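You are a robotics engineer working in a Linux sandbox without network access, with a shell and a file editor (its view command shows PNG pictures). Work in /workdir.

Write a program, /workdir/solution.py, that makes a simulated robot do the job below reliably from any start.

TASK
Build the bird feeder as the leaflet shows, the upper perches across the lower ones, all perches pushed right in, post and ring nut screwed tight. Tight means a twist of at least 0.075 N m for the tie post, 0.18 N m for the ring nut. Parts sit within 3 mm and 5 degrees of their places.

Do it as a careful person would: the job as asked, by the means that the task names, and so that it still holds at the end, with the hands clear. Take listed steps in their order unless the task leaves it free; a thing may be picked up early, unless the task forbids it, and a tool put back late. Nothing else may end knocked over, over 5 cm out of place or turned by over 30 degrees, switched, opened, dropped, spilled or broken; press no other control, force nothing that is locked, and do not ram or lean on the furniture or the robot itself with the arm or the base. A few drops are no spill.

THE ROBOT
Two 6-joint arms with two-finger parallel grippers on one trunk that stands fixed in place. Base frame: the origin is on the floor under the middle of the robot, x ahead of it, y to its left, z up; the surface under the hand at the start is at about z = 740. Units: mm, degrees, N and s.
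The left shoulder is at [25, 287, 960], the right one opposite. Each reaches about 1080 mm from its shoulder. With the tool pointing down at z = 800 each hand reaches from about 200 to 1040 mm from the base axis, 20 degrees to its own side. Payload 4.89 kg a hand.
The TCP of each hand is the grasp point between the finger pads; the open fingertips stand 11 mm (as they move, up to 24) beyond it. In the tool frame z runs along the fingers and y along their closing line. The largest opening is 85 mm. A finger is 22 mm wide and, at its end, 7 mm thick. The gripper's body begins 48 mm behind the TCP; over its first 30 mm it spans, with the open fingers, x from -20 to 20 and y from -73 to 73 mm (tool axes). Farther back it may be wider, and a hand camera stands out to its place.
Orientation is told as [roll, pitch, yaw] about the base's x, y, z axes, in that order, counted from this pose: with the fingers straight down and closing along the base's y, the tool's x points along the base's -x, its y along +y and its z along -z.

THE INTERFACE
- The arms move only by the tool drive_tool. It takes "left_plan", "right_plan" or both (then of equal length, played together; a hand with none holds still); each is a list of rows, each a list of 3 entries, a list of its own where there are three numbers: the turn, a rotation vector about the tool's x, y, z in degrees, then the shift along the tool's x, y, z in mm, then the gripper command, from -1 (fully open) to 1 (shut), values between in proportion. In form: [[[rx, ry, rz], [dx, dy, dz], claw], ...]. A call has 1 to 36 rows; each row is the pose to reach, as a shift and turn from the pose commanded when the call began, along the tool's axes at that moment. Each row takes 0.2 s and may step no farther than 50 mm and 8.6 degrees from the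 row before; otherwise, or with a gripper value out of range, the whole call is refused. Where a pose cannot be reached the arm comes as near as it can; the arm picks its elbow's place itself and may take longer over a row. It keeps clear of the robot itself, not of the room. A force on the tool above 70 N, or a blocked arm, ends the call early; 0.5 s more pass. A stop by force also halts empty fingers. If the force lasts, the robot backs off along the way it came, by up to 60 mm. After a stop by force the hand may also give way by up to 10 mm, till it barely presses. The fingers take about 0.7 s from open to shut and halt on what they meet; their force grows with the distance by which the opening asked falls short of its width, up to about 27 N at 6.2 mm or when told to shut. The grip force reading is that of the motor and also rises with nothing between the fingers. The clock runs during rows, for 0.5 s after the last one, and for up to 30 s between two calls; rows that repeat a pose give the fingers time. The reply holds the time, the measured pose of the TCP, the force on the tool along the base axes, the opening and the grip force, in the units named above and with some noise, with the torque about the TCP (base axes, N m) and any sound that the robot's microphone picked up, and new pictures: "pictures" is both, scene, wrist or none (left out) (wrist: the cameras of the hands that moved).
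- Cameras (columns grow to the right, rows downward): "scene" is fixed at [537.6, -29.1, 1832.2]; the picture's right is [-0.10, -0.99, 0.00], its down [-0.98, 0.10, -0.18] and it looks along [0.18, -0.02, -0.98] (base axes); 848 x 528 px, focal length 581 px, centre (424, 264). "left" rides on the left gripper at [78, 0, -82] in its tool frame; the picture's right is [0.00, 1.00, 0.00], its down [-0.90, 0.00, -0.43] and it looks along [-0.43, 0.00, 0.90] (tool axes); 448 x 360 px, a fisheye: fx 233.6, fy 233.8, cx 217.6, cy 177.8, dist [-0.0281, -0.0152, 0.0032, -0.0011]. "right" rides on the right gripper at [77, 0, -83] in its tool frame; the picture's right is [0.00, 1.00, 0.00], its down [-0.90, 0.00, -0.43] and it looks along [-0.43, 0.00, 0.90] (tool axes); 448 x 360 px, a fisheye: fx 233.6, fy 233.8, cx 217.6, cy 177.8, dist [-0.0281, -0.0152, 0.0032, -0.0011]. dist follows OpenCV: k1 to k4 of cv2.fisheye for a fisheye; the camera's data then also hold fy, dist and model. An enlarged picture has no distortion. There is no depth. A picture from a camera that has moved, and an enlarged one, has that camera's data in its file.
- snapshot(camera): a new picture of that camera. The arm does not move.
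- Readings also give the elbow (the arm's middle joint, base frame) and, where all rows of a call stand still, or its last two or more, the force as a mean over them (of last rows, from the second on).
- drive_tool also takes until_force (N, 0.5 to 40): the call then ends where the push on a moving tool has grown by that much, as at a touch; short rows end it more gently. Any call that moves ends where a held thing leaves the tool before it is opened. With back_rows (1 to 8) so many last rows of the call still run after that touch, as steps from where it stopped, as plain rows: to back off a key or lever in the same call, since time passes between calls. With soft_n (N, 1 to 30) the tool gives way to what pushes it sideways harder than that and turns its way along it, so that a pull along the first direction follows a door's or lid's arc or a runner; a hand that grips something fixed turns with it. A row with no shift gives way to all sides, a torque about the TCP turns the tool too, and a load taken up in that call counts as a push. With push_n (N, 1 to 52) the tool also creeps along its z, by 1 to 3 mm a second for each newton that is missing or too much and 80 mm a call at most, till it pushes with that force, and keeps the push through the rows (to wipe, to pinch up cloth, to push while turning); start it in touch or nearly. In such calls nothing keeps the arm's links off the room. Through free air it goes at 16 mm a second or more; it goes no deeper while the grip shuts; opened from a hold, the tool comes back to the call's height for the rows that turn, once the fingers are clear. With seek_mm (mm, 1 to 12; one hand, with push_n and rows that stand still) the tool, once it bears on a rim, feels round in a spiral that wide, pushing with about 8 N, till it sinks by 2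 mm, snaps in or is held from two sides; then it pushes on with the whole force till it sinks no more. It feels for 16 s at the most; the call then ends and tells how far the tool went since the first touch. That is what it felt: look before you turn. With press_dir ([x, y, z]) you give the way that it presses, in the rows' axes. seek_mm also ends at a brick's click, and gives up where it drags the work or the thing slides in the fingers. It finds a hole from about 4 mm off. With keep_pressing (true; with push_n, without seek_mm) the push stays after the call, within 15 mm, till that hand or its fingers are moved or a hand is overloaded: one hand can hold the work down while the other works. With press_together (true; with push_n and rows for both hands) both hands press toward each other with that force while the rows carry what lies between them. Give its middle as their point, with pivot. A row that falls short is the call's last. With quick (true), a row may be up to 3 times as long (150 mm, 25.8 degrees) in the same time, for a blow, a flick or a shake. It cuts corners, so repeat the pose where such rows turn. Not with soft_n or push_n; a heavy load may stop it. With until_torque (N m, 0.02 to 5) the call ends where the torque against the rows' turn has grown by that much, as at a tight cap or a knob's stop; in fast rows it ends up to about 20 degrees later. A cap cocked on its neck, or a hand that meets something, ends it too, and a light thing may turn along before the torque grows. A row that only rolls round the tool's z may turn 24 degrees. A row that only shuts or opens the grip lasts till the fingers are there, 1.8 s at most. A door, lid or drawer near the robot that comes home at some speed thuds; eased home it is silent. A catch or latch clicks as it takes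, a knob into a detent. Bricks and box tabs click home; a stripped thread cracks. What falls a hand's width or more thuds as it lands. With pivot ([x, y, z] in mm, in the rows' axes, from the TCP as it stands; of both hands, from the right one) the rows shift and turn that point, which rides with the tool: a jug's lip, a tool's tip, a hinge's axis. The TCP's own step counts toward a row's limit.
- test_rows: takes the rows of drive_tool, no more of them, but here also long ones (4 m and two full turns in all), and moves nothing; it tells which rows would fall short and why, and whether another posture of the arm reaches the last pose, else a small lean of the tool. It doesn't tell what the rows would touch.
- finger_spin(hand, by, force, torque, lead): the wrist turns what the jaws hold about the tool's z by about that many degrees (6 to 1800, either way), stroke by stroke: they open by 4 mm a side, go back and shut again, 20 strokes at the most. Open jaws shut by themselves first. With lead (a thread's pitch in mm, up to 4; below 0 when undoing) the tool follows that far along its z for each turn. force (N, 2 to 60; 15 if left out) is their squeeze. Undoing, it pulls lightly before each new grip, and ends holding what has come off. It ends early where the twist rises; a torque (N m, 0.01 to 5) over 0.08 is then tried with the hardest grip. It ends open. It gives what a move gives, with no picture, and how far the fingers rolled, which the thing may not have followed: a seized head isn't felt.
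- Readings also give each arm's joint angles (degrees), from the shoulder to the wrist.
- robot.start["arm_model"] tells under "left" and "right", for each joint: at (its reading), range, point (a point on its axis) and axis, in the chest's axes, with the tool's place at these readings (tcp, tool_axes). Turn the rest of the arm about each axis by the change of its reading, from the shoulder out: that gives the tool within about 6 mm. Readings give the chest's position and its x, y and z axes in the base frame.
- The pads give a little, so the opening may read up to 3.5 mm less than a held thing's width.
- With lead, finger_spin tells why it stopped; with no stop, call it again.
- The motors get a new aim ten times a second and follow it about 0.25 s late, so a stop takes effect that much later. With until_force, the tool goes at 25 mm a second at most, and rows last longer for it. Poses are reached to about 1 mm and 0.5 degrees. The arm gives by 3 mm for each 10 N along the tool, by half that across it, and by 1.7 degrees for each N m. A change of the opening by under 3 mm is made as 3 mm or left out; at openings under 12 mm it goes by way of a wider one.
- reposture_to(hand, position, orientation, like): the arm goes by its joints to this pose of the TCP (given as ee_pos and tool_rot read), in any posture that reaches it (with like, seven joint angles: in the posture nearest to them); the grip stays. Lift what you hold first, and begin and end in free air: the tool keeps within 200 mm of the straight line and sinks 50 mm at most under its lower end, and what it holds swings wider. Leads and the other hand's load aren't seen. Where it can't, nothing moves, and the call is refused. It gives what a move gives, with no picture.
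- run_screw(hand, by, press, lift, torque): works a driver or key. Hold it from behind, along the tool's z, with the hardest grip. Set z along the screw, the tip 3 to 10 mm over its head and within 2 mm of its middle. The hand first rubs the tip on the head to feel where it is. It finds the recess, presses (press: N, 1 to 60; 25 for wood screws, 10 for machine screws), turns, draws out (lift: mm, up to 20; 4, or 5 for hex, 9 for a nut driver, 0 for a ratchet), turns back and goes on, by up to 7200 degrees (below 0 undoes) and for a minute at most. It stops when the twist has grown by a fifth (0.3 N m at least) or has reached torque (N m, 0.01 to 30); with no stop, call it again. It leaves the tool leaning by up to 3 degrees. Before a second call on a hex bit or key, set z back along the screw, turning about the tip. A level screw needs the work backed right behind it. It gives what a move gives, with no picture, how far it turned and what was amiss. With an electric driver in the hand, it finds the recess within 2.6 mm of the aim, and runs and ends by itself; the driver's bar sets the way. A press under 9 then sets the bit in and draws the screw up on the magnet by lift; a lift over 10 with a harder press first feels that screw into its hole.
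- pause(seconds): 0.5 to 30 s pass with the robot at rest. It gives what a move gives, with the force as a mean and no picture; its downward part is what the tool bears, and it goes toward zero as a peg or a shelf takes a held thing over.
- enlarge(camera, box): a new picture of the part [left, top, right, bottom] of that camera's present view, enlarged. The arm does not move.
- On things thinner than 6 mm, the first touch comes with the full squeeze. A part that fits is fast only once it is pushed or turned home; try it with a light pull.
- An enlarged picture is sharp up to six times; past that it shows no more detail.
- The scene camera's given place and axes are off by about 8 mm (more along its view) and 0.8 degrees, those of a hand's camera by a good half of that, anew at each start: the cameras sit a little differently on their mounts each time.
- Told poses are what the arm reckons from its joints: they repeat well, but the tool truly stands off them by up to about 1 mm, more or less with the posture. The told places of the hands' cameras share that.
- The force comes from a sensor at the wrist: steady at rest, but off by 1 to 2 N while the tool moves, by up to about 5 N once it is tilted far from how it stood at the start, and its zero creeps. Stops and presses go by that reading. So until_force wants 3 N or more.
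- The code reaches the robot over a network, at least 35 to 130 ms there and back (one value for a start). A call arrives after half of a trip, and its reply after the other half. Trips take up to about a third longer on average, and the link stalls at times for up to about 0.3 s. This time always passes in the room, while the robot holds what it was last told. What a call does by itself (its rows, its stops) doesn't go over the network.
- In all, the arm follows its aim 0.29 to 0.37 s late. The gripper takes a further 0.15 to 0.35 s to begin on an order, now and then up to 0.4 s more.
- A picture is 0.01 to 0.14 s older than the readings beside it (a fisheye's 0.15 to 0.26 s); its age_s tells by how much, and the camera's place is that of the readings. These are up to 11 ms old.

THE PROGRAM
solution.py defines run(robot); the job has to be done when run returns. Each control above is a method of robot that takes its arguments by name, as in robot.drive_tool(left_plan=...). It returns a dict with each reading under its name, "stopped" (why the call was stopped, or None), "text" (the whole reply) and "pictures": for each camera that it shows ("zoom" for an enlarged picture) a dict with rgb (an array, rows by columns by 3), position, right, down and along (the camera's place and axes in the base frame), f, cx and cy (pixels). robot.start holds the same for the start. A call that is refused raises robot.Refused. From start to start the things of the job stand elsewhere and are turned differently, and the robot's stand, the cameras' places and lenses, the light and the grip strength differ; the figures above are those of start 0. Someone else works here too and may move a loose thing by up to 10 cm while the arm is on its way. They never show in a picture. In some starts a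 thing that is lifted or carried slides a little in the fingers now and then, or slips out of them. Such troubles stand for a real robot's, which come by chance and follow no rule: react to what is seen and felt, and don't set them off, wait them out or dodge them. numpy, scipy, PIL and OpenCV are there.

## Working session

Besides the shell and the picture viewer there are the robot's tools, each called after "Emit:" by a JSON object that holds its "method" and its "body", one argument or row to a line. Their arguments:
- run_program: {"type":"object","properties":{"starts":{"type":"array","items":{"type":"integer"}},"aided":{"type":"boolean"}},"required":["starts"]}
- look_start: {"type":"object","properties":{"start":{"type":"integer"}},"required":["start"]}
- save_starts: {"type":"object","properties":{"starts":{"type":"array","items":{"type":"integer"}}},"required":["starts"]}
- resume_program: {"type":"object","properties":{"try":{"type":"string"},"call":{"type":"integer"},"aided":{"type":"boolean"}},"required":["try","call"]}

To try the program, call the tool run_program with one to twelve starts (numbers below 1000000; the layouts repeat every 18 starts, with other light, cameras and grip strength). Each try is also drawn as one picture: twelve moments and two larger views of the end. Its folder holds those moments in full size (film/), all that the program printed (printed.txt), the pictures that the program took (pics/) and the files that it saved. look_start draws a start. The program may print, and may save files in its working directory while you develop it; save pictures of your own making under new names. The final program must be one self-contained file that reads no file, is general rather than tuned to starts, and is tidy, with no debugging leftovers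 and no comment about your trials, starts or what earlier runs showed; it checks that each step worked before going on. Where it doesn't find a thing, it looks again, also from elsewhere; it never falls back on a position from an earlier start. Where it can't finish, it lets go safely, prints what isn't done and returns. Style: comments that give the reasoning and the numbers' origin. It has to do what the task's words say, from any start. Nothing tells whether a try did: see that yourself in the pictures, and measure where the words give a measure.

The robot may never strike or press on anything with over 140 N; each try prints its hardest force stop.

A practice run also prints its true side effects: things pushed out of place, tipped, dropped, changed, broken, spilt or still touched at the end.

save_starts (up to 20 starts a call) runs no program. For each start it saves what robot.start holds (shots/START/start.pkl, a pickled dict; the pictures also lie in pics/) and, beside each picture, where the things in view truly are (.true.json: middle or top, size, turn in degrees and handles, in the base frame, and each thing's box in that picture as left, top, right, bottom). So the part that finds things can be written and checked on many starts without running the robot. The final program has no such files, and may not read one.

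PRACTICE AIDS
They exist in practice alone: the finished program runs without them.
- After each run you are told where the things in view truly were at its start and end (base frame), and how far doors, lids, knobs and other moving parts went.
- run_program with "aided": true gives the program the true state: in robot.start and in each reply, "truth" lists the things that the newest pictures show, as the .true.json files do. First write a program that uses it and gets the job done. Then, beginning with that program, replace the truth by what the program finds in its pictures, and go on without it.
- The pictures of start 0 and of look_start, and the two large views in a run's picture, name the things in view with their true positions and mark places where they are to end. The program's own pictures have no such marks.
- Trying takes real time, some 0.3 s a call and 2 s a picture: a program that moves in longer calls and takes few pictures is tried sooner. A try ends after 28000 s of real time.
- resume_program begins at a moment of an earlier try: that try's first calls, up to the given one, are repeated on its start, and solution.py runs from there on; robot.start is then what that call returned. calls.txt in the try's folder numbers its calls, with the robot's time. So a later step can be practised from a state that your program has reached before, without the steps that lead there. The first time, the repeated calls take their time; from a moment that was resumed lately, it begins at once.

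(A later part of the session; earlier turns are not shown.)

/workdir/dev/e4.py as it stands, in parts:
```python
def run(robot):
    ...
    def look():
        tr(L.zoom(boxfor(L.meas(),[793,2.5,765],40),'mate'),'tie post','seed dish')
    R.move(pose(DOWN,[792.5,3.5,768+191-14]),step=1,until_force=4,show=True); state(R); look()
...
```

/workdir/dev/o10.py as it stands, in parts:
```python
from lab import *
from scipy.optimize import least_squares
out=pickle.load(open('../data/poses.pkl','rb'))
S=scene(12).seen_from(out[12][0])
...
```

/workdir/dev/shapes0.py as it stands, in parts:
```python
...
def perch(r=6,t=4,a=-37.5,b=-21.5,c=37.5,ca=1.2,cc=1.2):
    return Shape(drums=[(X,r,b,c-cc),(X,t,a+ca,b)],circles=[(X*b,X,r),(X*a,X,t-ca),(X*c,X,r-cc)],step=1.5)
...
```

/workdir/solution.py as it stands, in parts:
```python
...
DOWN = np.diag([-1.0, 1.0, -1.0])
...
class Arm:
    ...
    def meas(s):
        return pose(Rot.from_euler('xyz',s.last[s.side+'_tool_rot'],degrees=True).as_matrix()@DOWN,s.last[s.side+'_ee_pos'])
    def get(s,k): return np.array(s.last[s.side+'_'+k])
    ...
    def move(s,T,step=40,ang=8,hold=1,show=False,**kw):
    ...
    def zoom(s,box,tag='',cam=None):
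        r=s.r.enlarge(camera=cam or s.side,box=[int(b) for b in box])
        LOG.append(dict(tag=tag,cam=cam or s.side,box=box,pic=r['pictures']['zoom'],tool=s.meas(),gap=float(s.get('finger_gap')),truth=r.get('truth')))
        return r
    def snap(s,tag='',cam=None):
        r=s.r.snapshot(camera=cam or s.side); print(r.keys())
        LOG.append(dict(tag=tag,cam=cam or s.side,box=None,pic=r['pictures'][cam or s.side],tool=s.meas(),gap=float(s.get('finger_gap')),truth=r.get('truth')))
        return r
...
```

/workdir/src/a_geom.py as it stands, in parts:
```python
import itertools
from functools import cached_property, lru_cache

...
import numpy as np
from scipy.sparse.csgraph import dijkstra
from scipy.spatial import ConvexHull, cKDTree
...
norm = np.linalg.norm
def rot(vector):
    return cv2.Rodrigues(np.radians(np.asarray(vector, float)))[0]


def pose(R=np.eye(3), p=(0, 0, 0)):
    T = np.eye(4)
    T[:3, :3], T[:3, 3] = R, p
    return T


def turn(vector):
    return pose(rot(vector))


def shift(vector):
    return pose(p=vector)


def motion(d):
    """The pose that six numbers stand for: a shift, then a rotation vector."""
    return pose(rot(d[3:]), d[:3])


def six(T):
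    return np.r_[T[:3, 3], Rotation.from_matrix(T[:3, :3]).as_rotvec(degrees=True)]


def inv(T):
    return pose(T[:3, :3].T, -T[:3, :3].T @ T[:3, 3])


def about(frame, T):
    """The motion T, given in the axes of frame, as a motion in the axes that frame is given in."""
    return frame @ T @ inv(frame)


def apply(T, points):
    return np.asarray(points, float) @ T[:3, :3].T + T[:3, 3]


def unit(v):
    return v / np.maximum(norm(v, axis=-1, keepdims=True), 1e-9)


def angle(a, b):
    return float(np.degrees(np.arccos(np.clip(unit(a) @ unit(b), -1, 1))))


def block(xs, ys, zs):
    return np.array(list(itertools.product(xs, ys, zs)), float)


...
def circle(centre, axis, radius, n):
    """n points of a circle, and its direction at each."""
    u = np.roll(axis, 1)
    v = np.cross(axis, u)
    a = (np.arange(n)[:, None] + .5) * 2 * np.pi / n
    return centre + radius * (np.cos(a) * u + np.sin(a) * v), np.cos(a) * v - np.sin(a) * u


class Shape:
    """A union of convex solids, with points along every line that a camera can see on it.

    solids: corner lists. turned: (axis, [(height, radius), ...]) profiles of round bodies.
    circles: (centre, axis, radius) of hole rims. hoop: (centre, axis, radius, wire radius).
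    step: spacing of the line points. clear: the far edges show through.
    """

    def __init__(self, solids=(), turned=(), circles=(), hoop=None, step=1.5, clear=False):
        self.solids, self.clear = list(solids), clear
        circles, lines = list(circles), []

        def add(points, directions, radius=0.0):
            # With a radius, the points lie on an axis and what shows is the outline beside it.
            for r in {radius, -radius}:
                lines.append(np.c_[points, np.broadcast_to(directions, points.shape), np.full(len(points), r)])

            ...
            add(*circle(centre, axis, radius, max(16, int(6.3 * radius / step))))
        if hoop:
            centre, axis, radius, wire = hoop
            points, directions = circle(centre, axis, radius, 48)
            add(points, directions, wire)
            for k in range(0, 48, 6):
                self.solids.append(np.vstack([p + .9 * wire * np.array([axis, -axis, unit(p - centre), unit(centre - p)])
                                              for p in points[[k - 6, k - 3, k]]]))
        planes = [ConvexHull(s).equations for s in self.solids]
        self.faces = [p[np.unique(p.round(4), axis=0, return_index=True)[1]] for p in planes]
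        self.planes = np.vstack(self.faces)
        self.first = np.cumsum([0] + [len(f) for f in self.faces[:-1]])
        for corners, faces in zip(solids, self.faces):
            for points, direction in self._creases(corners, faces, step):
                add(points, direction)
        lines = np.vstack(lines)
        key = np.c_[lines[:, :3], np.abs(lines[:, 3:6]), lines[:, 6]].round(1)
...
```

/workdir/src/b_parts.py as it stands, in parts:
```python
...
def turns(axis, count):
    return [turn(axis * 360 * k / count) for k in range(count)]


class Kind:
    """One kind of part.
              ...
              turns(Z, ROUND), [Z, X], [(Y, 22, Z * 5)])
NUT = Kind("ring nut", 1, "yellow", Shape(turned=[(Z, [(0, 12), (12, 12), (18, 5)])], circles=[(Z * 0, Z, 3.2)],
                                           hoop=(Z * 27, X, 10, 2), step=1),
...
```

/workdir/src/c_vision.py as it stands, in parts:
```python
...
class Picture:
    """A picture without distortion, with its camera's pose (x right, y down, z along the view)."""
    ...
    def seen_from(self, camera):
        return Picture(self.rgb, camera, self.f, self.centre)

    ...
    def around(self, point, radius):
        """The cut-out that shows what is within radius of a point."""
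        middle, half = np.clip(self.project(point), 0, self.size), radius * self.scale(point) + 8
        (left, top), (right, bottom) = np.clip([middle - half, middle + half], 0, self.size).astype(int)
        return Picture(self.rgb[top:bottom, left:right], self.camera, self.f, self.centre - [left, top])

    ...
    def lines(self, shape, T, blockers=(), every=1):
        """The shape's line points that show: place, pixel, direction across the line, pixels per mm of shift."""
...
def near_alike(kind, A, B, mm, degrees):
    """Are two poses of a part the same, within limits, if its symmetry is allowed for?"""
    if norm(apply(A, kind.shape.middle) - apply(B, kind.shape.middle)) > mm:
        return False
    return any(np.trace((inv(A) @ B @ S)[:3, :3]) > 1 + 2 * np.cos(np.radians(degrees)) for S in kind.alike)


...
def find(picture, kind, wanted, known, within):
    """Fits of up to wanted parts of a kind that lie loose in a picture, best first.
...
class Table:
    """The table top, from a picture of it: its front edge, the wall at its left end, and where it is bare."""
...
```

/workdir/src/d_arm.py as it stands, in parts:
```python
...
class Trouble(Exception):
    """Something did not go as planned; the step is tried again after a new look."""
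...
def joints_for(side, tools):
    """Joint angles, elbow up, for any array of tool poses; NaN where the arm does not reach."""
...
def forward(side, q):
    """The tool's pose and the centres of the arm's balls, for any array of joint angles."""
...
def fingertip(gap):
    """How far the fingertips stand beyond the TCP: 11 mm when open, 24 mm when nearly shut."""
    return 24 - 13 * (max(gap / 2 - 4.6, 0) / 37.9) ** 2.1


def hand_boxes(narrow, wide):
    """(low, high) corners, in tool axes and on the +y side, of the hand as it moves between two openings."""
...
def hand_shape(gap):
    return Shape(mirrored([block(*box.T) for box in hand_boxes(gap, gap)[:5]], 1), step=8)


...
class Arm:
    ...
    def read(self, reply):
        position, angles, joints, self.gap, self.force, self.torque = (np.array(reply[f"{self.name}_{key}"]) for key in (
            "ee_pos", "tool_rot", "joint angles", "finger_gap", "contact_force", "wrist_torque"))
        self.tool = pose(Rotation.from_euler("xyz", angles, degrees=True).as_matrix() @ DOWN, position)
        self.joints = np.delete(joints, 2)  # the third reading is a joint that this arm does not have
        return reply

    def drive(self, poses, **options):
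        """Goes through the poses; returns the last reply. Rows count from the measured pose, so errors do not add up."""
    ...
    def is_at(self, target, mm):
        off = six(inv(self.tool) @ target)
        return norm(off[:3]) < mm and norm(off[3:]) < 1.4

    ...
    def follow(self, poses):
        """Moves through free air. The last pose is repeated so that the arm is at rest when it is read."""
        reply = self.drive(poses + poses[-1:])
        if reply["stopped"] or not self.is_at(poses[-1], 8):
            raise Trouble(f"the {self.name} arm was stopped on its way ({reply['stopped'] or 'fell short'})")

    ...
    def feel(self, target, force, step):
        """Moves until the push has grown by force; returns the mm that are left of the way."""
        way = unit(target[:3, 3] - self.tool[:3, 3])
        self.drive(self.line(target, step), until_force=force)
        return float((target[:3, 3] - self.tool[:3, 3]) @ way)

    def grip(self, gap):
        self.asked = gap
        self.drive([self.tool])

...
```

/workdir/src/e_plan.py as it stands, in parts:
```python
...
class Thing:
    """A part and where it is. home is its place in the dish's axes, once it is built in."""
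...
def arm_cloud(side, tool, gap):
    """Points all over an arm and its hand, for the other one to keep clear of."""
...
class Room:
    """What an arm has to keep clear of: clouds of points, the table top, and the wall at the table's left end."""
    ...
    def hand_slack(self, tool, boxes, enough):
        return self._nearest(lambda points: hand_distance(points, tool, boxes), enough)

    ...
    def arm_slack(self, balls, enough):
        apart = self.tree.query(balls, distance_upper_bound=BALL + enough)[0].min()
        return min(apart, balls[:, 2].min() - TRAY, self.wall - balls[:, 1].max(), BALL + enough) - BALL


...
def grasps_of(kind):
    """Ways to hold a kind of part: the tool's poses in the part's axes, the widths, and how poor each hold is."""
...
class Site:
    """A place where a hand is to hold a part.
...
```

```bash
cd /workdir; python3 - <<'E'
import pickle,glob,numpy as np
P=np.array([[pickle.load(open(f,'rb'))[k+'_ee_pos'] for k in('left','right')] for f in glob.glob('shots/*/start.pkl')]); print(P.min(0),P.max(0))
P=np.array([[pickle.load(open(f,'rb'))[k+'_tool_rot'] for k in('left','right')] for f in glob.glob('shots/*/start.pkl')]); print(P.min(0),P.max(0))
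p='src/a_geom.py'; s=open(p).read()
s=s.replace("""    step: spacing of the line points. clear: the far edges show through.
    \"\"\"

    def __init__(self, solids=(), turned=(), circles=(), hoop=None, step=1.5, clear=False):""","""    members: (shape, pose) of other shapes that are part of this one.
    step: spacing of the line points. clear: the far edges show through.
    \"\"\"

    def __init__(self, solids=(), turned=(), circles=(), hoop=None, members=(), step=1.5, clear=False):""")
s=s.replace("""        planes = [ConvexHull""","""        for shape, T in members:
            self.solids += [apply(T, corners) for corners in shape.solids]
            lines.append(np.c_[apply(T, shape.points), shape.directions @ T[:3, :3].T, shape.radii][::3])
        planes = [ConvexHull""")
s=s.replace("from scipy.sparse","from scipy.optimize import least_squares\nfrom scipy.sparse")
open(p,'w').write(s)
E
cat > src/f_bench.py <<'E'
# ----------------------------------------------------------------- the bench
# What lies where, and the moves that every step is made of.

def level(T):
    """A pose with its lean taken out."""
    return pose(rot(Z * np.degrees(np.arctan2(T[1, 0], T[0, 0]))), T[:3, 3])


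def parking(arm):
    """Before the table, out of the scene camera's view of it."""
    return pose(DOWN, [350, 400 * arm.side, 980])


def farness(tools, target):
    """A cost for tool poses: 1 for each 100 mm or 60 degrees from a target."""
    cosine = (np.einsum("...ij,ij", tools[..., :3, :3], target[:3, :3]) - 1) / 2
    return norm(tools[..., :3, 3] - target[:3, 3], axis=-1) / 100 + np.degrees(np.arccos(np.clip(cosine, -1, 1))) / 60


class Bench:
    def __init__(self, robot):
        self.robot = robot
        self.left, self.right = self.arms = Arm(robot, LEFT), Arm(robot, RIGHT)
        self.things, self.dish, self.table = [], None, None
        self.scene_fix = np.eye(4)  # from the scene camera's told place to its true one
        self.steadying = None  # the arm that holds the feeder

    def other(self, arm):
        return self.right if arm is self.left else self.left

    def built(self, kind=None):
        return [thing for thing in self.things if thing.home is not None and kind in (None, thing.kind)]

    def loose(self, kind):
        held = [arm.load for arm in self.arms]
        return [thing for thing in self.things if thing.kind is kind and thing.home is None and thing not in held]

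    def cradles(self):
        return [Thing(CRADLE, level(perch.pose)) for perch in self.loose(PERCH) if perch.lowest > RACK_TOP - 3.5]

    def set_feeder(self, dish_pose):
        for thing in self.built():
            thing.pose = dish_pose @ thing.home

    def room(self, arm, without=(), more=()):
        """The obstacles for an arm. Unless it holds the feeder, the other arm is parked before this one moves."""
        other = self.other(arm)
        clouds = [thing.cloud for thing in self.things + self.cradles() if thing is not arm.load and thing not in without]
        clouds.append(arm_cloud(other.side, other.tool if other is self.steadying else parking(other), other.gap))
        return Room(clouds + list(more), self.table.wall)

    def travel(self, arm, target):
        other = self.other(arm)
        if other is not self.steadying and not other.is_at(parking(other), 15):
            clouds = [arm_cloud(arm.side, arm.tool, arm.gap)]
            other.follow(route(other, parking(other), self.room(other, more=clouds), 0))
        if not arm.is_at(target, 2):
            arm.follow(route(arm, target, self.room(arm), self.table.front if target[0, 3] > 400 else 0))

    # -- looking from above

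    def mosaic(self):
        """The scene camera's view, enlarged four times over in sixteen tiles."""
        height, width = np.array(self.robot.start["pictures"]["scene"]["rgb"].shape[:2]) // 4
        tiles = [[self.robot.enlarge(camera="scene", box=[int(b) for b in (width * i, height * j, width * (i + 1), height * (j + 1))])
                  ["pictures"]["zoom"] for i in range(4)] for j in range(4)]
        told = Picture.told({**tiles[0][0], "rgb": np.vstack([np.hstack([tile["rgb"] for tile in row]) for row in tiles])})
        return told.seen_from(self.scene_fix @ told.camera)

    def first_look(self):
        """Finds the dish, the table and the parts, and learns how the three cameras really sit."""
        for arm in self.arms:
            # Nothing is known yet, so the hands go back no lower than they are.
            arm.move(shift(Z * max(arm.tool[2, 3] - 980, 0)) @ parking(arm), 40)
            arm.move(parking(arm), 40)
        picture = self.mosaic()
        fits = find(picture, DISH, 1, [], lambda point, margin: 450 < point[0] < 1300 and abs(point[1]) < 700)
        if not fits:
            raise Trouble("the dish is not to be seen")
        self.dish = Thing(DISH, level(fits[0].pose))
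        self.dish.pose[2, 3], self.dish.home = TABLE, np.eye(4)
        picture = self.fix_scene(picture, fits[0].pose)
        self.things, self.table = [self.dish], Table(picture, self.dish.middle)
        self.seek(picture, [LEAFLET, POST])
        seen = self.dish.pose
        places = [self.calibrate(arm) for arm in self.arms]
        self.dish.pose = level(places[0] @ motion(six(inv(places[0]) @ places[1]) / 2))
        picture = self.fix_scene(picture, seen)
        self.things, self.table = [self.dish], Table(picture, self.dish.middle)
        self.seek(picture, KINDS)

    def fix_scene(self, picture, seen):
        """Moves the scene camera so that the dish, seen at one pose, comes to lie where it is known to be."""
        # The camera's turn is told to about a degree; one dish shows its lean no better, so most of it is a shift.
        start = shift(self.dish.middle - apply(seen, DISH.shape.middle)) @ self.dish.pose
        start[:3, 3] = seen[:3, 3]
        near = picture.around(apply(seen, DISH.shape.middle), 130)
        fit = locate(near, DISH.shape, start, shift(seen[:3, 3]), [3, 3, 12, .5, .5, 1.5])
        change = self.dish.pose @ inv(fit.pose)
        self.scene_fix = change @ self.scene_fix
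        return picture.seen_from(change @ picture.camera)

    def seek(self, picture, kinds):
        """Looks in a picture for those parts of the given kinds that are not accounted for."""
        for kind in kinds:
            for sought in (HOLDER, POST) if kind is POST else (kind,):
                wanted = kind.count - sum(thing.kind is kind for thing in self.things)
                known = [(thing.kind.shape, thing.pose) for thing in self.things + self.cradles()]
                for fit in find(picture, sought, wanted, known, self.table.holds) if wanted else ():
                    self.things += [Thing(kind, fit.pose)] + [Thing(HOLDER, fit.pose)] * (sought is HOLDER)

    def survey(self):
        """Looks over the table again: keeps what is where it was, and seeks the rest."""
        for arm in self.arms:
            self.travel(arm, parking(arm))
        picture = self.mosaic()
        members = [(thing.kind.shape, thing.home) for thing in self.built() if not thing.kind.shape.clear]
        feeder = Kind("feeder", 1, "green", Shape(members=members), turns(Z, 1), [Z], [])
        near = picture.around(apply(self.dish.pose, feeder.shape.middle), feeder.shape.radius + 30)
        fit = locate(near, feeder.shape, self.dish.pose, shift(self.dish.pose[:3, 3]), [5, 5, 2, .2, .2, 3], tries=10, keep=2)
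        if fit.score < LIKELY:
            fit = max(find(picture, feeder, 1, [], self.table.holds) + [fit], key=lambda fit: fit.score)
        if fit.score < .2:
            raise Trouble("the feeder is not to be seen")
        self.set_feeder(level(fit.pose))
        for thing in [thing for kind in KINDS for thing in self.loose(kind)]:
            fit = self.refit(picture.around(thing.middle, thing.kind.shape.radius + 25), thing, [3, 3, 3, 2, 2, 2])
            if fit.score > LIKELY + .06:
                thing.pose = fit.pose
            else:
                self.things = [t for t in self.things if t is not thing and not (thing.kind is POST and t.kind is HOLDER)]
        self.seek(picture, KINDS)

    # -- looking with a hand's camera

    def calibrate(self, arm):
        """Views the dish from five sides. The mount is right if all views agree; returns the dish's pose."""
        room, middle, views = self.room(arm), self.dish.middle, []
        for yaw, tilt, roll in itertools.product(range(-100, 101, 25), (-15, 0, 20), (-20, 0, 20)):
            R = rot(Z * yaw) @ rot(X * roll) @ rot(-Y * tilt) @ DOWN
            tool = pose(R, middle - R @ apply(arm.camera, Z * 270))
            q = joints_for(arm.side, tool)
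            if not np.isnan(q[0]) and min(room.hand_slack(tool, hand_boxes(0, WIDEST), 40), room.arm_slack(forward(arm.side, q)[1], 40)) > 39:
                views.append(tool)
        if len(views) < 5:
            raise Trouble(f"the {arm.name} arm cannot view the dish")
        views, chosen = np.array(views), [min(views, key=lambda tool: farness(tool, pose(DOWN, middle)))]
        while len(chosen) < 5:
            chosen.append(views[np.min([farness(views, tool) for tool in chosen], axis=0).argmax()])
        seen, dish = [], self.dish.pose
        for tool in sorted(chosen, key=lambda tool: joints_for(arm.side, tool)[5]):
            self.travel(arm, tool)
            doubt = 5 if seen else 14
            picture = arm.picture(dish[:3, 3], 100 + 2 * doubt)
            fit = locate(picture, DISH.shape, dish, shift(dish[:3, 3]), [doubt, doubt, 6, 1, 1, 1.5], [(hand_shape(round(float(arm.gap))), arm.tool)])
            if fit.score < LIKELY:
                raise Trouble("the dish is not where it was")
            dish = fit.pose
            seen.append((arm.tool, dish))
        flat = level(dish)
        flat[2, 3] = TABLE

        def errors(x):
            # Told poses are good to about half a mm and 0.15 degrees, the mounts to 6 mm and 0.6 degrees.
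            apart = [six(inv(flat @ motion(x[6:])) @ about(tool, motion(x[:6])) @ T) / [.5, .5, .5, .15, .15, .15] for tool, T in seen]
            return np.r_[np.ravel(apart), x[:6] / [6, 6, 6, .6, .6, .6], x[8:11] / [.5, .1, .1]]

        solved = least_squares(errors, np.zeros(12))
        if np.abs(solved.fun).max() > 6:
            raise Trouble(f"the {arm.name} camera's views of the dish disagree")
        arm.mount = motion(solved.x[:6]) @ arm.mount
        return flat @ motion(solved.x[6:])

    def refit(self, picture, thing, sigma, frame=None, hands=()):
        """The Fit of a thing near its known pose, leaving out what other things and the hands hide."""
        shape, sight = thing.kind.shape, unit(thing.middle - picture.eye)
        blockers = [(hand_shape(round(float(arm.gap))), arm.tool) for arm in hands]
        for other in self.things:
            aside = norm(np.cross(other.middle - thing.middle, sight))
            if other is not thing and not other.kind.shape.clear and aside < other.kind.shape.radius + shape.radius:
                blockers.append((other.kind.shape, other.pose))
        return locate(picture, shape, thing.pose, shift(thing.middle) if frame is None else frame, sigma, blockers, tries=16, keep=3)

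    def look_at_part(self, arm, thing):
        """Measures a loose part and its neighbours from nearby."""
        kind, radius = thing.kind, thing.kind.shape.radius
        picture = arm.picture(thing.middle, radius + 15)
        fit = self.refit(picture, thing, [4, 4, 4, 4, 4, 4], hands=[arm])
        if len(kind.ups) > 2 and (radius < 30 or fit.score < SURE):
            # From above, a small part's ways of lying are easily mixed up.
            known = [(other.kind.shape, other.pose) for other in self.things if other is not thing]
            rival = recognise(picture, kind, kind.ups, thing.middle, known + [(hand_shape(round(float(arm.gap))), arm.tool)])
            if rival and rival.merit > fit.score - .05 and not near_alike(kind, rival.pose, fit.pose, 3, 6):
                before, thing.pose = thing.pose, rival.pose
                fit = max(fit, self.refit(picture, thing, [2] * 6, hands=[arm]), key=lambda fit: fit.score)
                thing.pose = before
        if fit.score < LIKELY:
            self.things.remove(thing)
            raise Trouble(f"a {kind.name} is not where it was")
        change, thing.pose = fit.pose @ inv(thing.pose), fit.pose
        neighbours = [other for k in KINDS[2:] for other in self.loose(k) if other is not thing
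                      and norm(other.middle - thing.middle) < min(radius, 45) + other.kind.shape.radius + 35]
        if kind is POST:
            for holder in self.loose(HOLDER):
                holder.pose = change @ holder.pose
        elif neighbours:
            picture = arm.picture(thing.middle, 120)
            for other in neighbours:
                fit = self.refit(picture, other, [3, 3, 3, 2, 2, 2], hands=[arm])
                if fit.score > LIKELY and fit.count > 150:
                    other.pose = fit.pose

    def look_at_feeder(self, arm, member, doubt, spot=None, radius=None):
        """Measures one of the feeder's parts (or just a spot of it), and moves the rest along."""
        spot = member.middle if spot is None else spot
        picture = arm.picture(spot, (radius or member.kind.shape.radius) + 2 * doubt)
        hands = [arm] + [other for other in self.arms if other is self.steadying and other is not arm]
        fit = self.refit(picture, member, [doubt, doubt, 1.5, .4, .4, .7 * doubt], shift(spot), hands)
        if fit.score > LIKELY - .05:
            self.set_feeder(fit.pose @ inv(member.home))
        return fit.score > LIKELY - .05

    def look_at_load(self, arm, spot=None, radius=None):
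        """Measures how the held part sits. The pads fix it along their closing line, and against all turns but one."""
        thing = arm.load
        picture = arm.picture(thing.middle if spot is None else apply(thing.pose, spot), (radius or thing.kind.shape.radius) + 6)
        for sigma in ([1.5, .7, 1.5, .7, 2, .7], [5, 1, 5, 3, 9, 3]):
            fit = self.refit(picture, thing, sigma, arm.tool @ shift(Z * 12), [arm])
            if fit.score > SURE - .07:
                break
        if fit.score < LIKELY - .05:
            raise Trouble(f"the {thing.kind.name} does not sit in the hand as it did")
        thing.pose, arm.hold = fit.pose, inv(arm.tool) @ fit.pose

    # -- taking and letting go

    def close_on(self, arm, tool, width):
        """From the standoff, goes in and shuts the jaws."""
        arm.grip(width + OPEN)
        arm.move(tool @ shift(-Z * STANDOFF))
        arm.move(tool @ shift(-Z * 40))
        if arm.feel(tool, 5, 4) > 2.5:
            arm.move(tool @ shift(-Z * STANDOFF))
            raise Trouble("a finger met something on its way in")
        arm.grip(0)
        # The pads give, so the opening may read up to 3.5 mm under the width.
        if not width - 4.5 < arm.gap < width + 2:
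            self.let_go(arm)
            raise Trouble(f"the jaws shut to {arm.gap:.0f} mm on a part of {width:.0f} mm")

    def let_go(self, arm):
        arm.load = None
        arm.grip(min(arm.gap + OPEN + 1, WIDEST))
        if self.steadying is arm:
            self.steadying = None
        arm.move(arm.tool @ shift(-Z * STANDOFF), 12)

    def reach_for(self, arm, plan_for, look):
        """Goes to the standoff of a plan, looks, and plans again, until what it sees from there bears the plan out."""
        plan = plan_for(None)
        for looks in range(4):
            if plan is None:
                break
            standoff = plan[2][0] @ shift(-Z * STANDOFF)
            if looks and farness(arm.tool, standoff) < .4:
                self.close_on(arm, plan[2][0], plan[1])
                return plan
            arm.grip(plan[1] + OPEN)
            self.travel(arm, standoff)
            look()
            plan = plan_for(lambda tools: farness(tools, arm.tool @ shift(Z * STANDOFF)) * (1 + looks))
        raise Trouble("there is no safe way to take hold")

    def lying_site(self, arm, thing, extra=None):
        variants = [thing.pose @ S for S in thing.kind.alike]
        lift = [shift(Z * up) for up in (0, 20, 45)]
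        return Site(variants, lift, self.room(arm, [thing]), np.clip(thing.lowest, TABLE, TRAY), extra)

    def pick(self, arm, thing, site):
        """Takes a loose part with a grasp that also suits the site it is to go to."""
        def plan_for(extra):
            return choose(arm.side, grasps_of(thing.kind), [self.lying_site(arm, thing, extra), site])

        self.reach_for(arm, plan_for, lambda: self.look_at_part(arm, thing))
        arm.load, arm.hold, arm.width = thing, inv(arm.tool) @ thing.pose, float(arm.gap)
        arm.move(shift(Z * 45) @ arm.tool, 8)

    def hold_feeder(self, arm, member, grasps, way, more=(), extra=None):
        """Takes hold of one of the feeder's parts, in a way that allows the given motions (a function of the dish's pose)."""
        def plan_for(nearness):
            cost = (lambda tools: sum(f(tools) for f in (extra, nearness) if f))
            moved = self.built() if len(way(self.dish.pose)) > 1 else [member]
            site = Site([member.pose @ S for S in member.kind.alike], way(self.dish.pose), self.room(arm, moved, more), TABLE, cost)
            return choose(arm.side, grasps, [site])

        def look():
            if not self.look_at_feeder(arm, self.dish, 3):
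                raise Trouble("the feeder is not where it was")

        self.reach_for(arm, plan_for, look)
        self.steadying = arm
E
cat > src/g_job.py <<'E'
# ------------------------------------------------------------------- the job
# Places are in the dish's axes, as the parts' sizes stack up.

POST_TOP = 250


def from_above(height, width):
    """The one grasp that can spin a round part: along its axis, with the fingertips at that height on it."""
    return np.array([pose(DOWN, Z * (height + fingertip(width)))]), np.array([width]), np.zeros(1)


POST_GRASP, NUT_GRASP = from_above(166, 13), from_above(3, 24)


class Job(Bench):
    def move_feeder(self, arm, member, grasps, place, yaw, lift):
        """Carries the feeder, just off the table, to a place and a heading."""
        def way(dish):
            swing = (yaw - six(level(dish))[5] + 180) % 360 - 180
            shares = np.linspace(0, 1, 7)
            moves = [shift(share * (np.r_[place, 0] - dish[:3, 3] * [1, 1, 0])) @ about(shift(dish[:3, 3]), turn(Z * swing * share))
                     for share in shares]
            return [np.eye(4)] + [shift(Z * lift) @ move for move in moves] + moves[-1:]

        self.hold_feeder(arm, member, grasps, way)
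        hold, poses = inv(arm.tool) @ self.dish.pose, [move @ arm.tool for move in way(self.dish.pose)]
        try:
            arm.move(poses[1], 3)
            arm.follow([A @ motion(six(inv(A) @ B) * share) for A, B in zip(poses[1:-2], poses[2:-1]) for share in np.arange(1, 7) / 6])
        finally:
            arm.feel(shift(Z * (poses[0][2, 3] - 1 - arm.tool[2, 3])) @ arm.tool, 4, 2)
            self.set_feeder(level(arm.tool @ hold))
            self.let_go(arm)
        if not self.look_at_feeder(arm, self.dish, 3):
            raise Trouble("the feeder is not where it was set down")

    def set_dish(self):
        """Step 1. The dish goes to bare table, square to the robot, as near to both arms as there is room for."""
        table = self.table
        points = np.vstack([thing.cloud for thing in self.things if thing is not self.dish])
        grid = block(table.xs, table.ys, (0,))[:, :2].reshape(len(table.xs), -1, 2)
        own = np.abs(apply(inv(self.dish.pose), np.insert(grid, 2, TABLE, axis=2))[..., :2]).max(2) < 80
        bare = (table.bare | own) & (grid[..., 0] > table.front + 5)
        free = cv2.distanceTransform(bare.astype(np.uint8), cv2.DIST_L2, 5) * 4
        apart = cKDTree(points[::5, :2]).query(grid, distance_upper_bound=160)[0]
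        reach = np.maximum(*(norm(grid - PAN[:2] * [1, side], axis=2) for side in (LEFT, RIGHT)))
        # Its corners sweep a circle of 95 mm when it is turned; parts that are left beside it need room for a finger.
        cost = reach + 8 * np.maximum(105 - np.minimum(free, apart), 0) + 1.5 * np.maximum(140 - apart, 0)
        cost += .1 * norm(grid - self.dish.pose[:2, 3], axis=2)
        place = grid[np.unravel_index(cost.argmin(), cost.shape)]
        passed = cKDTree(np.linspace(self.dish.pose[:2, 3], place, 20)).query(points[:, :2])[0] < 100
        lift = points[passed, 2].max(initial=TRAY) + 5 - TABLE
        arm = self.left if self.dish.pose[1, 3] > 0 else self.right
        self.move_feeder(arm, self.dish, grasps_of(DISH), place, round(six(self.dish.pose)[5] / 90) * 90, lift)

    def face(self, direction, side):
        """Turns the feeder by its post until a direction, given in the dish's axes, points at an arm's side."""
        yaw = 90 * side - np.degrees(np.arctan2(direction[1], direction[0]))
        if angle(self.dish.pose[:3, :3] @ direction, Y * side) > 12:
            arm = self.left if self.dish.pose[1, 3] > 0 else self.right
            self.move_feeder(arm, self.built(POST)[0], POST_GRASP, self.dish.pose[:2, 3], yaw, 4)

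    def steady(self, arm, members, more=()):
        """Has an arm hold the feeder by one of the given parts, from its own side."""
        def lean(tools):
            return 3 * np.maximum(.6 + arm.side * tools[:, 1, 2], 0)

        if self.steadying is not arm:
            plans = [(choose(arm.side, grasps_of(member.kind), [Site([member.pose @ S for S in member.kind.alike], [np.eye(4)],
                                                                     self.room(arm, [member], more), TABLE, lean)]), member) for member in members]
            plans = [(plan[0], k) for k, (plan, _) in enumerate(plans) if plan]
            if not plans:
                raise Trouble("there is no way to hold the feeder")
            member = members[min(plans)[1]]
            self.hold_feeder(arm, member, grasps_of(member.kind), lambda dish: [np.eye(4)], more, lean)

    def bring(self, kind, homes, out, clear, arms):
        """Fetches a part and brings it clear mm out from its home; returns the arm and the home it took."""
        homes = [home @ S for home in homes for S in kind.alike]

        def site(arm):
            way = [shift(self.dish.pose[:3, :3] @ out * d) for d in np.linspace(0, clear, int(clear / 30) + 2)]
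            return Site([self.dish.pose @ home for home in homes], way, self.room(arm))

        holding = [arm for arm in self.arms if arm.load]
        if not holding:
            best = (np.inf,)
            for arm in arms:
                goal = site(arm)
                for thing in self.loose(kind):
                    plan = choose(arm.side, grasps_of(kind), [self.lying_site(arm, thing), goal], best[0] - .3)
                    best = (plan[0], arm, thing, goal) if plan else best
            if np.isinf(best[0]):
                raise Trouble(f"no {kind.name} can be taken")
            self.pick(*best[1:])
            holding = [best[1]]
        arm = holding[0]
        plan = choose(arm.side, (inv(arm.hold)[None], np.array([arm.width]), np.zeros(1)), [site(arm)])
        if plan is None:
            raise Trouble(f"the {kind.name} cannot be fitted as it is held")
        home = homes[plan[3][0]]
        self.travel(arm, self.aim(arm, home, out * clear))
        return arm, home

    def aim(self, arm, home, offset):
        """The tool's pose that has the held part at an offset from its home."""
        return self.dish.pose @ shift(offset) @ home @ inv(arm.hold)

    def built_in(self, arm, home):
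        thing, thing.home = arm.load, home
        self.let_go(arm)
        thing.pose = self.dish.pose @ home
        return thing

    def put_on(self, kind, homes, host, entry, gate, arms, seat=0):
        """Lowers a part onto the feeder. entry, gate: heights over home where it passes the post's tip, and meets its host."""
        arm, home = self.bring(kind, homes, Z, entry + 15, arms)
        self.look_at_load(arm)
        if not self.look_at_feeder(arm, self.dish, 3):
            raise Trouble("the feeder is not where it was")
        arm.move(self.aim(arm, home, Z * (entry + 5)))
        if entry > gate:
            post = self.built(POST)[0]
            self.look_at_feeder(arm, post, 1.5, apply(post.pose, Z * 215), 30)
            arm.move(self.aim(arm, home, Z * (entry + 4)))
            if arm.feel(self.aim(arm, home, Z * (gate + 5)), 5, 4) > 2:
                raise Trouble(f"the {kind.name} caught on the post")
        for k in range(4):
            self.look_at_load(arm)
            self.look_at_feeder(arm, host, 1.5)
            arm.move(self.aim(arm, home, Z * (gate + 3)))
            left = arm.feel(self.aim(arm, home, Z * -2), 8, 1.2) - 2
            if left < seat + 1.2:
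                return arm, self.built_in(arm, home)
            arm.move(self.aim(arm, home, Z * (gate + 5)), 5)
        raise Trouble(f"the {kind.name} does not go home")

    def spin(self, arm, thing, grasp, torque):
        def plan_for(nearness):
            site = Site([thing.pose @ S for S in thing.kind.alike], [np.eye(4), turn(Z * 0)], self.room(arm, [thing]), TABLE,
                        lambda tools: np.abs(joints_for(arm.side, tools)[:, 5]) / 30)
            return choose(arm.side, grasp, [site])

        self.reach_for(arm, plan_for, lambda: self.look_at_feeder(arm, self.dish, 2))
        for _ in range(4):
            reply = arm.read(self.robot.finger_spin(hand=arm.name, by=1800, force=20, torque=torque, lead=1))
            if reply["stopped"]:
                break
        self.let_go(arm)

    def fit_post(self):
        """Step 2."""
        home = shift(Z * 16)
        self.steady(self.left, [self.dish], [apply(self.dish.pose @ home, POST.shape.skin)])
        if not self.built(POST):
            self.put_on(POST, [home], self.dish, 12, 12, [self.right], seat=5)
        self.spin(self.right, self.built(POST)[0], POST_GRASP, .11)
        self.let_go(self.left)

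    def fit_collar(self, storey):
        """Steps 3 and 7."""
        if storey == 0:
            homes, host = [shift(Z * 18) @ turn(Z * a) for a in (0, 90)], self.dish
        else:
            host = self.built(COLLAR)[0]
            homes = [shift(Z * 88) @ host.home @ turn(Z * 90)]
        self.put_on(COLLAR, homes, host, POST_TOP - homes[0][2, 3], 8, self.arms)

    def open_side(self, kind, storey, side):
        """The collar of a storey, and the axes (x outward) of a slotted wall of it that still lacks a part of this kind."""
        collar = self.built(COLLAR)[storey]
        walls = [collar.home @ S for S in COLLAR.alike]
        walls = [W for W in walls if not any(norm(thing.home[:3, 3] - apply(W, [45, 0, 30])) < 35 for thing in self.built(kind))]
        wall = max(walls, key=lambda W: side * (self.dish.pose @ W)[1, 0])
        self.face(wall[:3, 0], side)
        return collar, wall

    def fit_port(self, storey):
        """Steps 4 and 8."""
        collar, wall = self.open_side(PORT, storey, LEFT)
        self.put_on(PORT, [wall @ shift([33.17, 0, 41.55])], collar, 28, 28, [self.left])

    def fit_perch(self, storey):
        """Steps 5 and 9."""
        collar, wall = self.open_side(PERCH, storey, RIGHT)
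        out = wall[:3, 0]
        self.steady(self.left, [collar])
        arm, home = self.bring(PERCH, [wall @ shift([48.7, 0, 18])], out, 30, [self.right])
        for k in range(3):
            self.look_at_load(arm)
            self.look_at_feeder(arm, collar, 1.5)
            arm.move(self.aim(arm, home, out * 21))
        for d in (17, 14, 11, 8, 5, 3, 1, 0, -1, -2, -3, -4, -6):
            arm.drive([self.aim(arm, home, out * d)] * 3)
            print("perch", d, "at", apply(inv(self.dish.pose @ home), arm.load.pose[:3, 3]), arm.force)
            if norm(arm.force) > 45:
                break
        self.built_in(arm, home)
        self.let_go(self.left)

    def fit_tube(self, storey):
        """Steps 6 and 10."""
        host = self.built(COLLAR)[storey]
        home = shift(Z * 56) @ host.home
        self.put_on(TUBE, [home], host, POST_TOP - home[2, 3], 8, self.arms)

    def fit_roof(self):
        """Step 11."""
        self.put_on(ROOF, [shift(Z * 195)], self.built(POST)[0], POST_TOP - 195, 7, self.arms[::-1])

    def fit_washer(self):
        """Step 12."""
        self.put_on(WASHER, [shift(Z * 231)], self.built(ROOF)[0], POST_TOP - 231, POST_TOP - 231, self.arms[::-1])

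    def fit_nut(self):
        """Step 13."""
        if not self.built(NUT):
            self.put_on(NUT, [shift(Z * 240)], self.built(ROOF)[0], 10, 10, self.arms[::-1], seat=7)
        self.steady(self.left, self.built(COLLAR) + self.built(TUBE))
        self.spin(self.right, self.built(NUT)[0], NUT_GRASP, .25)
        self.let_go(self.left)

    def steps(self):
        steps = [("look over the table", self.first_look), ("dish", self.set_dish), ("tie post", self.fit_post)]
        for storey, name in enumerate(("lower", "upper")):
            for part, step, count in (("collar", self.fit_collar, 1), ("port", self.fit_port, 2),
                                      ("perch", self.fit_perch, 2), ("tube", self.fit_tube, 1)):
                steps += [(f"{name} {part}", partial(step, storey))] * count
        return steps + [("roof", self.fit_roof), ("washer", self.fit_washer), ("ring nut", self.fit_nut)]
E
sed -i 's/cached_property, lru_cache/cached_property, lru_cache, partial/' src/a_geom.py
cat > dev/harness.py <<'E'


# ======================================================== development harness
import pickle as _pk, time as _tm, os as _os, traceback as _tb, glob as _gl, json as _js
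np.set_printoptions(precision=1, suppress=True, linewidth=200)
_LOG = open('log.txt', 'w', buffering=1)
def _log(*a): print(*a, file=_LOG)
_KINDS = {k.name + str(k.count): k for k in KINDS + [HOLDER, CRADLE]}
class _Proxy:
    def __init__(s, r): s._r = r; s.n = 0; s.start = r.start; s.Refused = r.Refused; s.truth = None; s.t = 0
    def __getattr__(s, name):
        f = getattr(s._r, name)
        def g(**kw):
            s.n += 1
            r = f(**kw)
            if r.get('truth'): s.truth = r['truth']
            s.t = r.get('time_s', s.t)
            if name not in ('enlarge', 'snapshot'):
                sd = 'left' if 'left_plan' in kw or kw.get('hand') == 'left' else 'right'
                rows = kw.get(sd + '_plan')
                o = {k: v for k, v in kw.items() if not k.endswith('_plan')}
                extra = [l for l in r['text'].split('\n') if not l.startswith(('left_', 'right_', 'chest', 'time', 'truth'))]
                _log(f"  #{s.n} {s.t:.0f}s {sd[0]} {len(rows) if rows else name} {o or ''} p{np.array(r[sd+'_ee_pos'])} r{np.array(r[sd+'_tool_rot']).round()} F{np.array(r[sd+'_contact_force'])} g{r[sd+'_finger_gap']}", *extra)
            return r
        return g
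class _P(_pk.Pickler):
    def persistent_id(s, o):
        if isinstance(o, _Proxy): return 'robot'
        if isinstance(o, Kind) and o.name + str(o.count) in _KINDS: return o.name + str(o.count)
class _U(_pk.Unpickler):
    def persistent_load(s, i): return _ROBOT if i == 'robot' else _KINDS[i]
    def find_class(s, m, n): return globals()[n] if n in ('Job', 'Arm', 'Thing', 'Table') else super().find_class(m, n)
def _state(job):
    return dict(job.__dict__)
def _flat(o, memo):
    """classes of the solution cannot be pickled by name here, so they are stored as tagged dicts"""
    if isinstance(o, _Proxy): return ('@robot',)
    if isinstance(o, Kind): return ('@kind', o.name + str(o.count))
    if type(o).__name__ in ('Job', 'Arm', 'Thing', 'Table'):
        if id(o) in memo: return ('@ref', id(o))
        memo[id(o)] = 1
        return ('@obj', id(o), type(o).__name__, {k: _flat(v, memo) for k, v in o.__dict__.items()})
    if isinstance(o, (list, tuple)): return ('@seq', type(o).__name__, [_flat(v, memo) for v in o])
    return ('@val', o)
def _unflat(o, memo):
    if o[0] == '@robot': return _ROBOT
    if o[0] == '@kind': return _KINDS[o[1]]
    if o[0] == '@ref': return memo[o[1]]
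    if o[0] == '@obj':
        x = memo[o[1]] = object.__new__(globals()[o[2]])
        for k, v in o[3].items(): setattr(x, k, _unflat(v, memo))
        return x
    if o[0] == '@seq': return {'list': list, 'tuple': tuple}[o[1]](_unflat(v, memo) for v in o[2])
    return o[1]
def _draw(p, items, name):
    im = ((p.rgb[:, :, ::-1] / 255.) ** .6 * 255).astype(np.uint8); sc = min(2, 900 / p.size.max())
    im = cv2.resize(im, None, fx=sc, fy=sc, interpolation=cv2.INTER_CUBIC)
    for sh, T, bl in items:
        for x, y in p.lines(sh, T, bl)[1]:
            cv2.circle(im, (int(((x + .5) * sc - .5) * 16), int(((y + .5) * sc - .5) * 16)), 10, (0, 0, 255), -1, cv2.LINE_AA, 4)
    _os.makedirs('fits', exist_ok=True); cv2.imwrite(f'fits/{name}.jpg', im)
_locate, _depth = locate, [0]
_NAMES = {id(k.shape): k.name for k in KINDS}
def locate(picture, shape, expected, frame, sigma, blockers=(), tries=24, keep=4):
    t0 = _tm.time(); fit = _locate(picture, shape, expected, frame, sigma, blockers, tries, keep)
    if not _depth[0]:
        nm = _NAMES.get(id(shape), 'feeder'); c = apply(fit.pose, shape.middle); tr = ''
        if _ROBOT.truth:
            e = min((c - t['centre'] for t in _ROBOT.truth), key=norm); tr = f'vs truth {e}' if norm(e) < 15 else ''
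        _log(f"  #{_ROBOT.n} fit {nm} {fit.score:.2f} n{fit.count} at {c} moved {six(inv(frame) @ fit.pose @ inv(expected) @ frame)} {tr} {_tm.time()-t0:.1f}s")
        if picture.size.max() <= 448:
            _draw(picture, [(shape, fit.pose, blockers)], f'{_ROBOT.n:04d}_{nm.replace(" ", "")}')
            if KEEP:
                _pk.dump(dict(rgb=picture.rgb, camera=picture.camera, f=picture.f, centre=picture.centre, pose=fit.pose, expected=expected, frame=frame, sigma=sigma,
                          blockers=[(_NAMES.get(id(s)) or round(float(np.abs(s.solids[0][:, 1]).min() * 2)), T) for s, T in blockers]), open(f'fits/{_ROBOT.n:04d}_{nm.replace(" ", "")}.pkl', 'wb'))
    return fit
_recognise = recognise
def recognise(picture, kind, ups, spot, known):
    _depth[0] += 1
    try: fit = _recognise(picture, kind, ups, spot, known)
    finally: _depth[0] -= 1
    if fit and fit.merit > .3: _log(f"  recognised {kind.name} {fit.merit:.2f} at {apply(fit.pose, kind.shape.middle)} up {fit.pose[2,:3]}")
    return fit
_choose = choose
def choose(side, grasps, sites, limit=np.inf):
    t0 = _tm.time(); p = _choose(side, grasps, sites, limit)
    _log(f"  plan {'LR'[side<0]}", p and f"{p[0]:.1f} " + ' '.join(f"z{T[:3,2]} x{T[:3,0]}" for T in p[2]), f"{_tm.time()-t0:.1f}s")
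    return p
_route = route
def route(*a):
    t0 = _tm.time(); r = _route(*a)
    if _tm.time() - t0 > 2: _log(f'  route {len(r)} rows {_tm.time()-t0:.1f}s')
    return r
def run(robot):
    global _ROBOT
    _ROBOT = _Proxy(robot); first = 0
    if RESUME:
        first, _ROBOT.n, flat = _pk.load(open(f'/workdir/runs/{RESUME[0]}/ck{RESUME[1]}.pkl', 'rb'))
        job = _unflat(flat, {})
        if 'scene' not in robot.start.get('pictures', {}): _ROBOT.start = {**robot.start, 'pictures': {'scene': {'rgb': np.zeros((528, 848, 3))}}}
    else:
        job = Job(_ROBOT)
    t0 = _tm.time()
    for k, (name, step) in list(enumerate(job.steps()))[first:LAST]:
        _pk.dump((k, _ROBOT.n, _flat(job, {})), open(f'ck{k}.pkl', 'wb'))
        _log(f'=== {k} {name} call {_ROBOT.n} real {_tm.time()-t0:.0f}s')
        try:
            if hasattr(job, 'attempt') and RETRY:
                if not job.attempt(name, step): print('GAVE UP', k, name); break
            else: step()
        except Exception:
            _log(_tb.format_exc()); print('FAILED', k, name, _tb.format_exc()[-400:]); break
    else:
        k += 1
        _pk.dump((k, _ROBOT.n, _flat(job, {})), open(f'ck{k}.pkl', 'wb'))
        _log(f'=== {k} end call {_ROBOT.n} real {_tm.time()-t0:.0f}s')
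        EXTRA(job)
    _log('mounts', [six(a.mount).round(2).tolist() for a in job.arms])
E
cat > build.py <<'E'
"""build.py            -> final solution.py
   build.py dev [RUN STEP] [last=N] [keep] [noretry] [extra=file] -> with the harness"""
import sys,glob,pickle
a=sys.argv[1:]
src='\n\n'.join(open(f).read().rstrip('\n')+'\n' for f in sorted(glob.glob('/workdir/src/[a-z]_*.py')))
if a and a[0]=='dev':
    opt=dict(x.split('=') for x in a if '=' in x); pos=[x for x in a[1:] if '=' not in x and x not in('keep','noretry')]
    res=(pos[0],int(pos[1])) if pos else None
    src+=f"\nRESUME={res!r}\nLAST={opt.get('last')}\nKEEP={'keep' in a}\nRETRY={'noretry' not in a}\ndef EXTRA(job): pass\n"+open('/workdir/dev/harness.py').read()
    if 'extra' in opt: src+='\n'+open(opt['extra']).read()
    if res: print('resume',res[0],'call',pickle.load(open(f'/workdir/runs/{res[0]}/ck{res[1]}.pkl','rb'))[1])
compile(src,'s','exec'); open('/workdir/solution.py','w').write(src)
E
python3 - <<'E'
p='/workdir/dev/harness.py'; s=open(p).read()
a=s.index('class _P('); b=s.index('def _flat'); s=s[:a]+s[b:]
open(p,'w').write(s)
p='/workdir/src/g_job.py'; s=open(p).read()
s=s.replace("        thing, thing.home = arm.load, home\n","        thing = arm.load\n        thing.home = home\n")
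open(p,'w').write(s)
E
python3 build.py dev keep last=4
```

```text
[[ 493.4   82.1 1028.2]
 [ 482.3 -422.4 1028.2]] [[ 666.   339.9 1131.4]
 [ 678.7 -178.1 1129.6]]
[[-0.1 -0.1  0. ]
 [-0.2 -0.1 -0.1]] [[0.  0.1 0.1]
 [0.1 0.  0.1]]
```

Emit:
{"method": "run_program", "body": {
  "starts": [0],
  "aided": true
}}

```text
start 0: the program ran to its end; ended at 12 s after 20 calls; force stops 0; side effects: none; picture: runs/011_start0/film.png
truly, at the start (base frame, mm): seed dish middle [792.0, 3.0, 754.0], turned -99.0 degrees; port collar middle [874.0, 362.0, 781.0], turned 66.0 degrees; feeding port middle [783.0, 351.0, 763.0], turned 136.0 degrees; perch middle [661.0, -253.0, 762.0], turned -85.0 degrees; feeding port middle [680.0, 87.0, 754.0], turned 24.0 degrees; perch middle [703.0, -249.0, 762.0], turned -85.0 degrees; seed tube middle [772.0, 281.0, 769.0], turned 72.0 degrees; port collar middle [881.0, 211.0, 781.0], turned -30.0 degrees; feeding port middle [700.0, 375.0, 763.0], turned 79.0 degrees; perch middle [745.0, -245.0, 762.0], turned -85.0 degrees; feeding port middle [715.0, 118.0, 752.0], turned 38.0 degrees; perch middle [787.0, -241.0, 762.0], turned -85.0 degrees; seed tube middle [754.0, 194.0, 769.0], turned -92.0 degrees; feeder roof middle [940.0, -343.0, 765.0], turned 176.0 degrees; rain washer middle [766.0, -360.0, 753.0], turned -103.0 degrees; tie post middle [776.0, -402.0, 866.0], turned -85.0 degrees
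truly, at the end (base frame, mm): seed dish middle [792.0, 3.0, 754.0], turned -99.0 degrees; port collar middle [874.0, 362.0, 781.0], turned 66.0 degrees; feeding port middle [783.0, 351.0, 763.0], turned 136.0 degrees; perch middle [661.0, -253.0, 762.0], turned -85.0 degrees; feeding port middle [680.0, 87.0, 754.0], turned 24.0 degrees; perch middle [703.0, -249.0, 762.0], turned -85.0 degrees; seed tube middle [772.0, 281.0, 769.0], turned 72.0 degrees; port collar middle [881.0, 211.0, 781.0], turned -30.0 degrees; feeding port middle [700.0, 375.0, 763.0], turned 79.0 degrees; perch middle [745.0, -245.0, 762.0], turned -85.0 degrees; feeding port middle [715.0, 118.0, 752.0], turned 38.0 degrees; perch middle [787.0, -241.0, 762.0], turned -85.0 degrees; seed tube middle [754.0, 194.0, 769.0], turned -92.0 degrees; feeder roof middle [940.0, -343.0, 765.0], turned 176.0 degrees; rain washer middle [766.0, -360.0, 753.0], turned -103.0 degrees; tie post middle [776.0, -402.0, 866.0], turned -85.0 degrees
FAILED 0 look over the table r.gap))
                  ~~~~~~~~~^^^^^^^^^^^^^^^^^^^^^^^^^^^^^^^^^^^^^^^^^^^^^^^^^^^^^^^^^^^^^^^^^^^^^^^^^^^^^^^^^^
  File "solution.py", line 851, in arm_cloud
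    points = [apply(tool, hand_shape(round(gap)).skin), apply(tool, block((37, 62, 87, 111), (-21, 0, 21), (-125, -97, -69)))]
                                     ~~~~~^^^^^
TypeError: type numpy.ndarray doesn't define __round__ method
```

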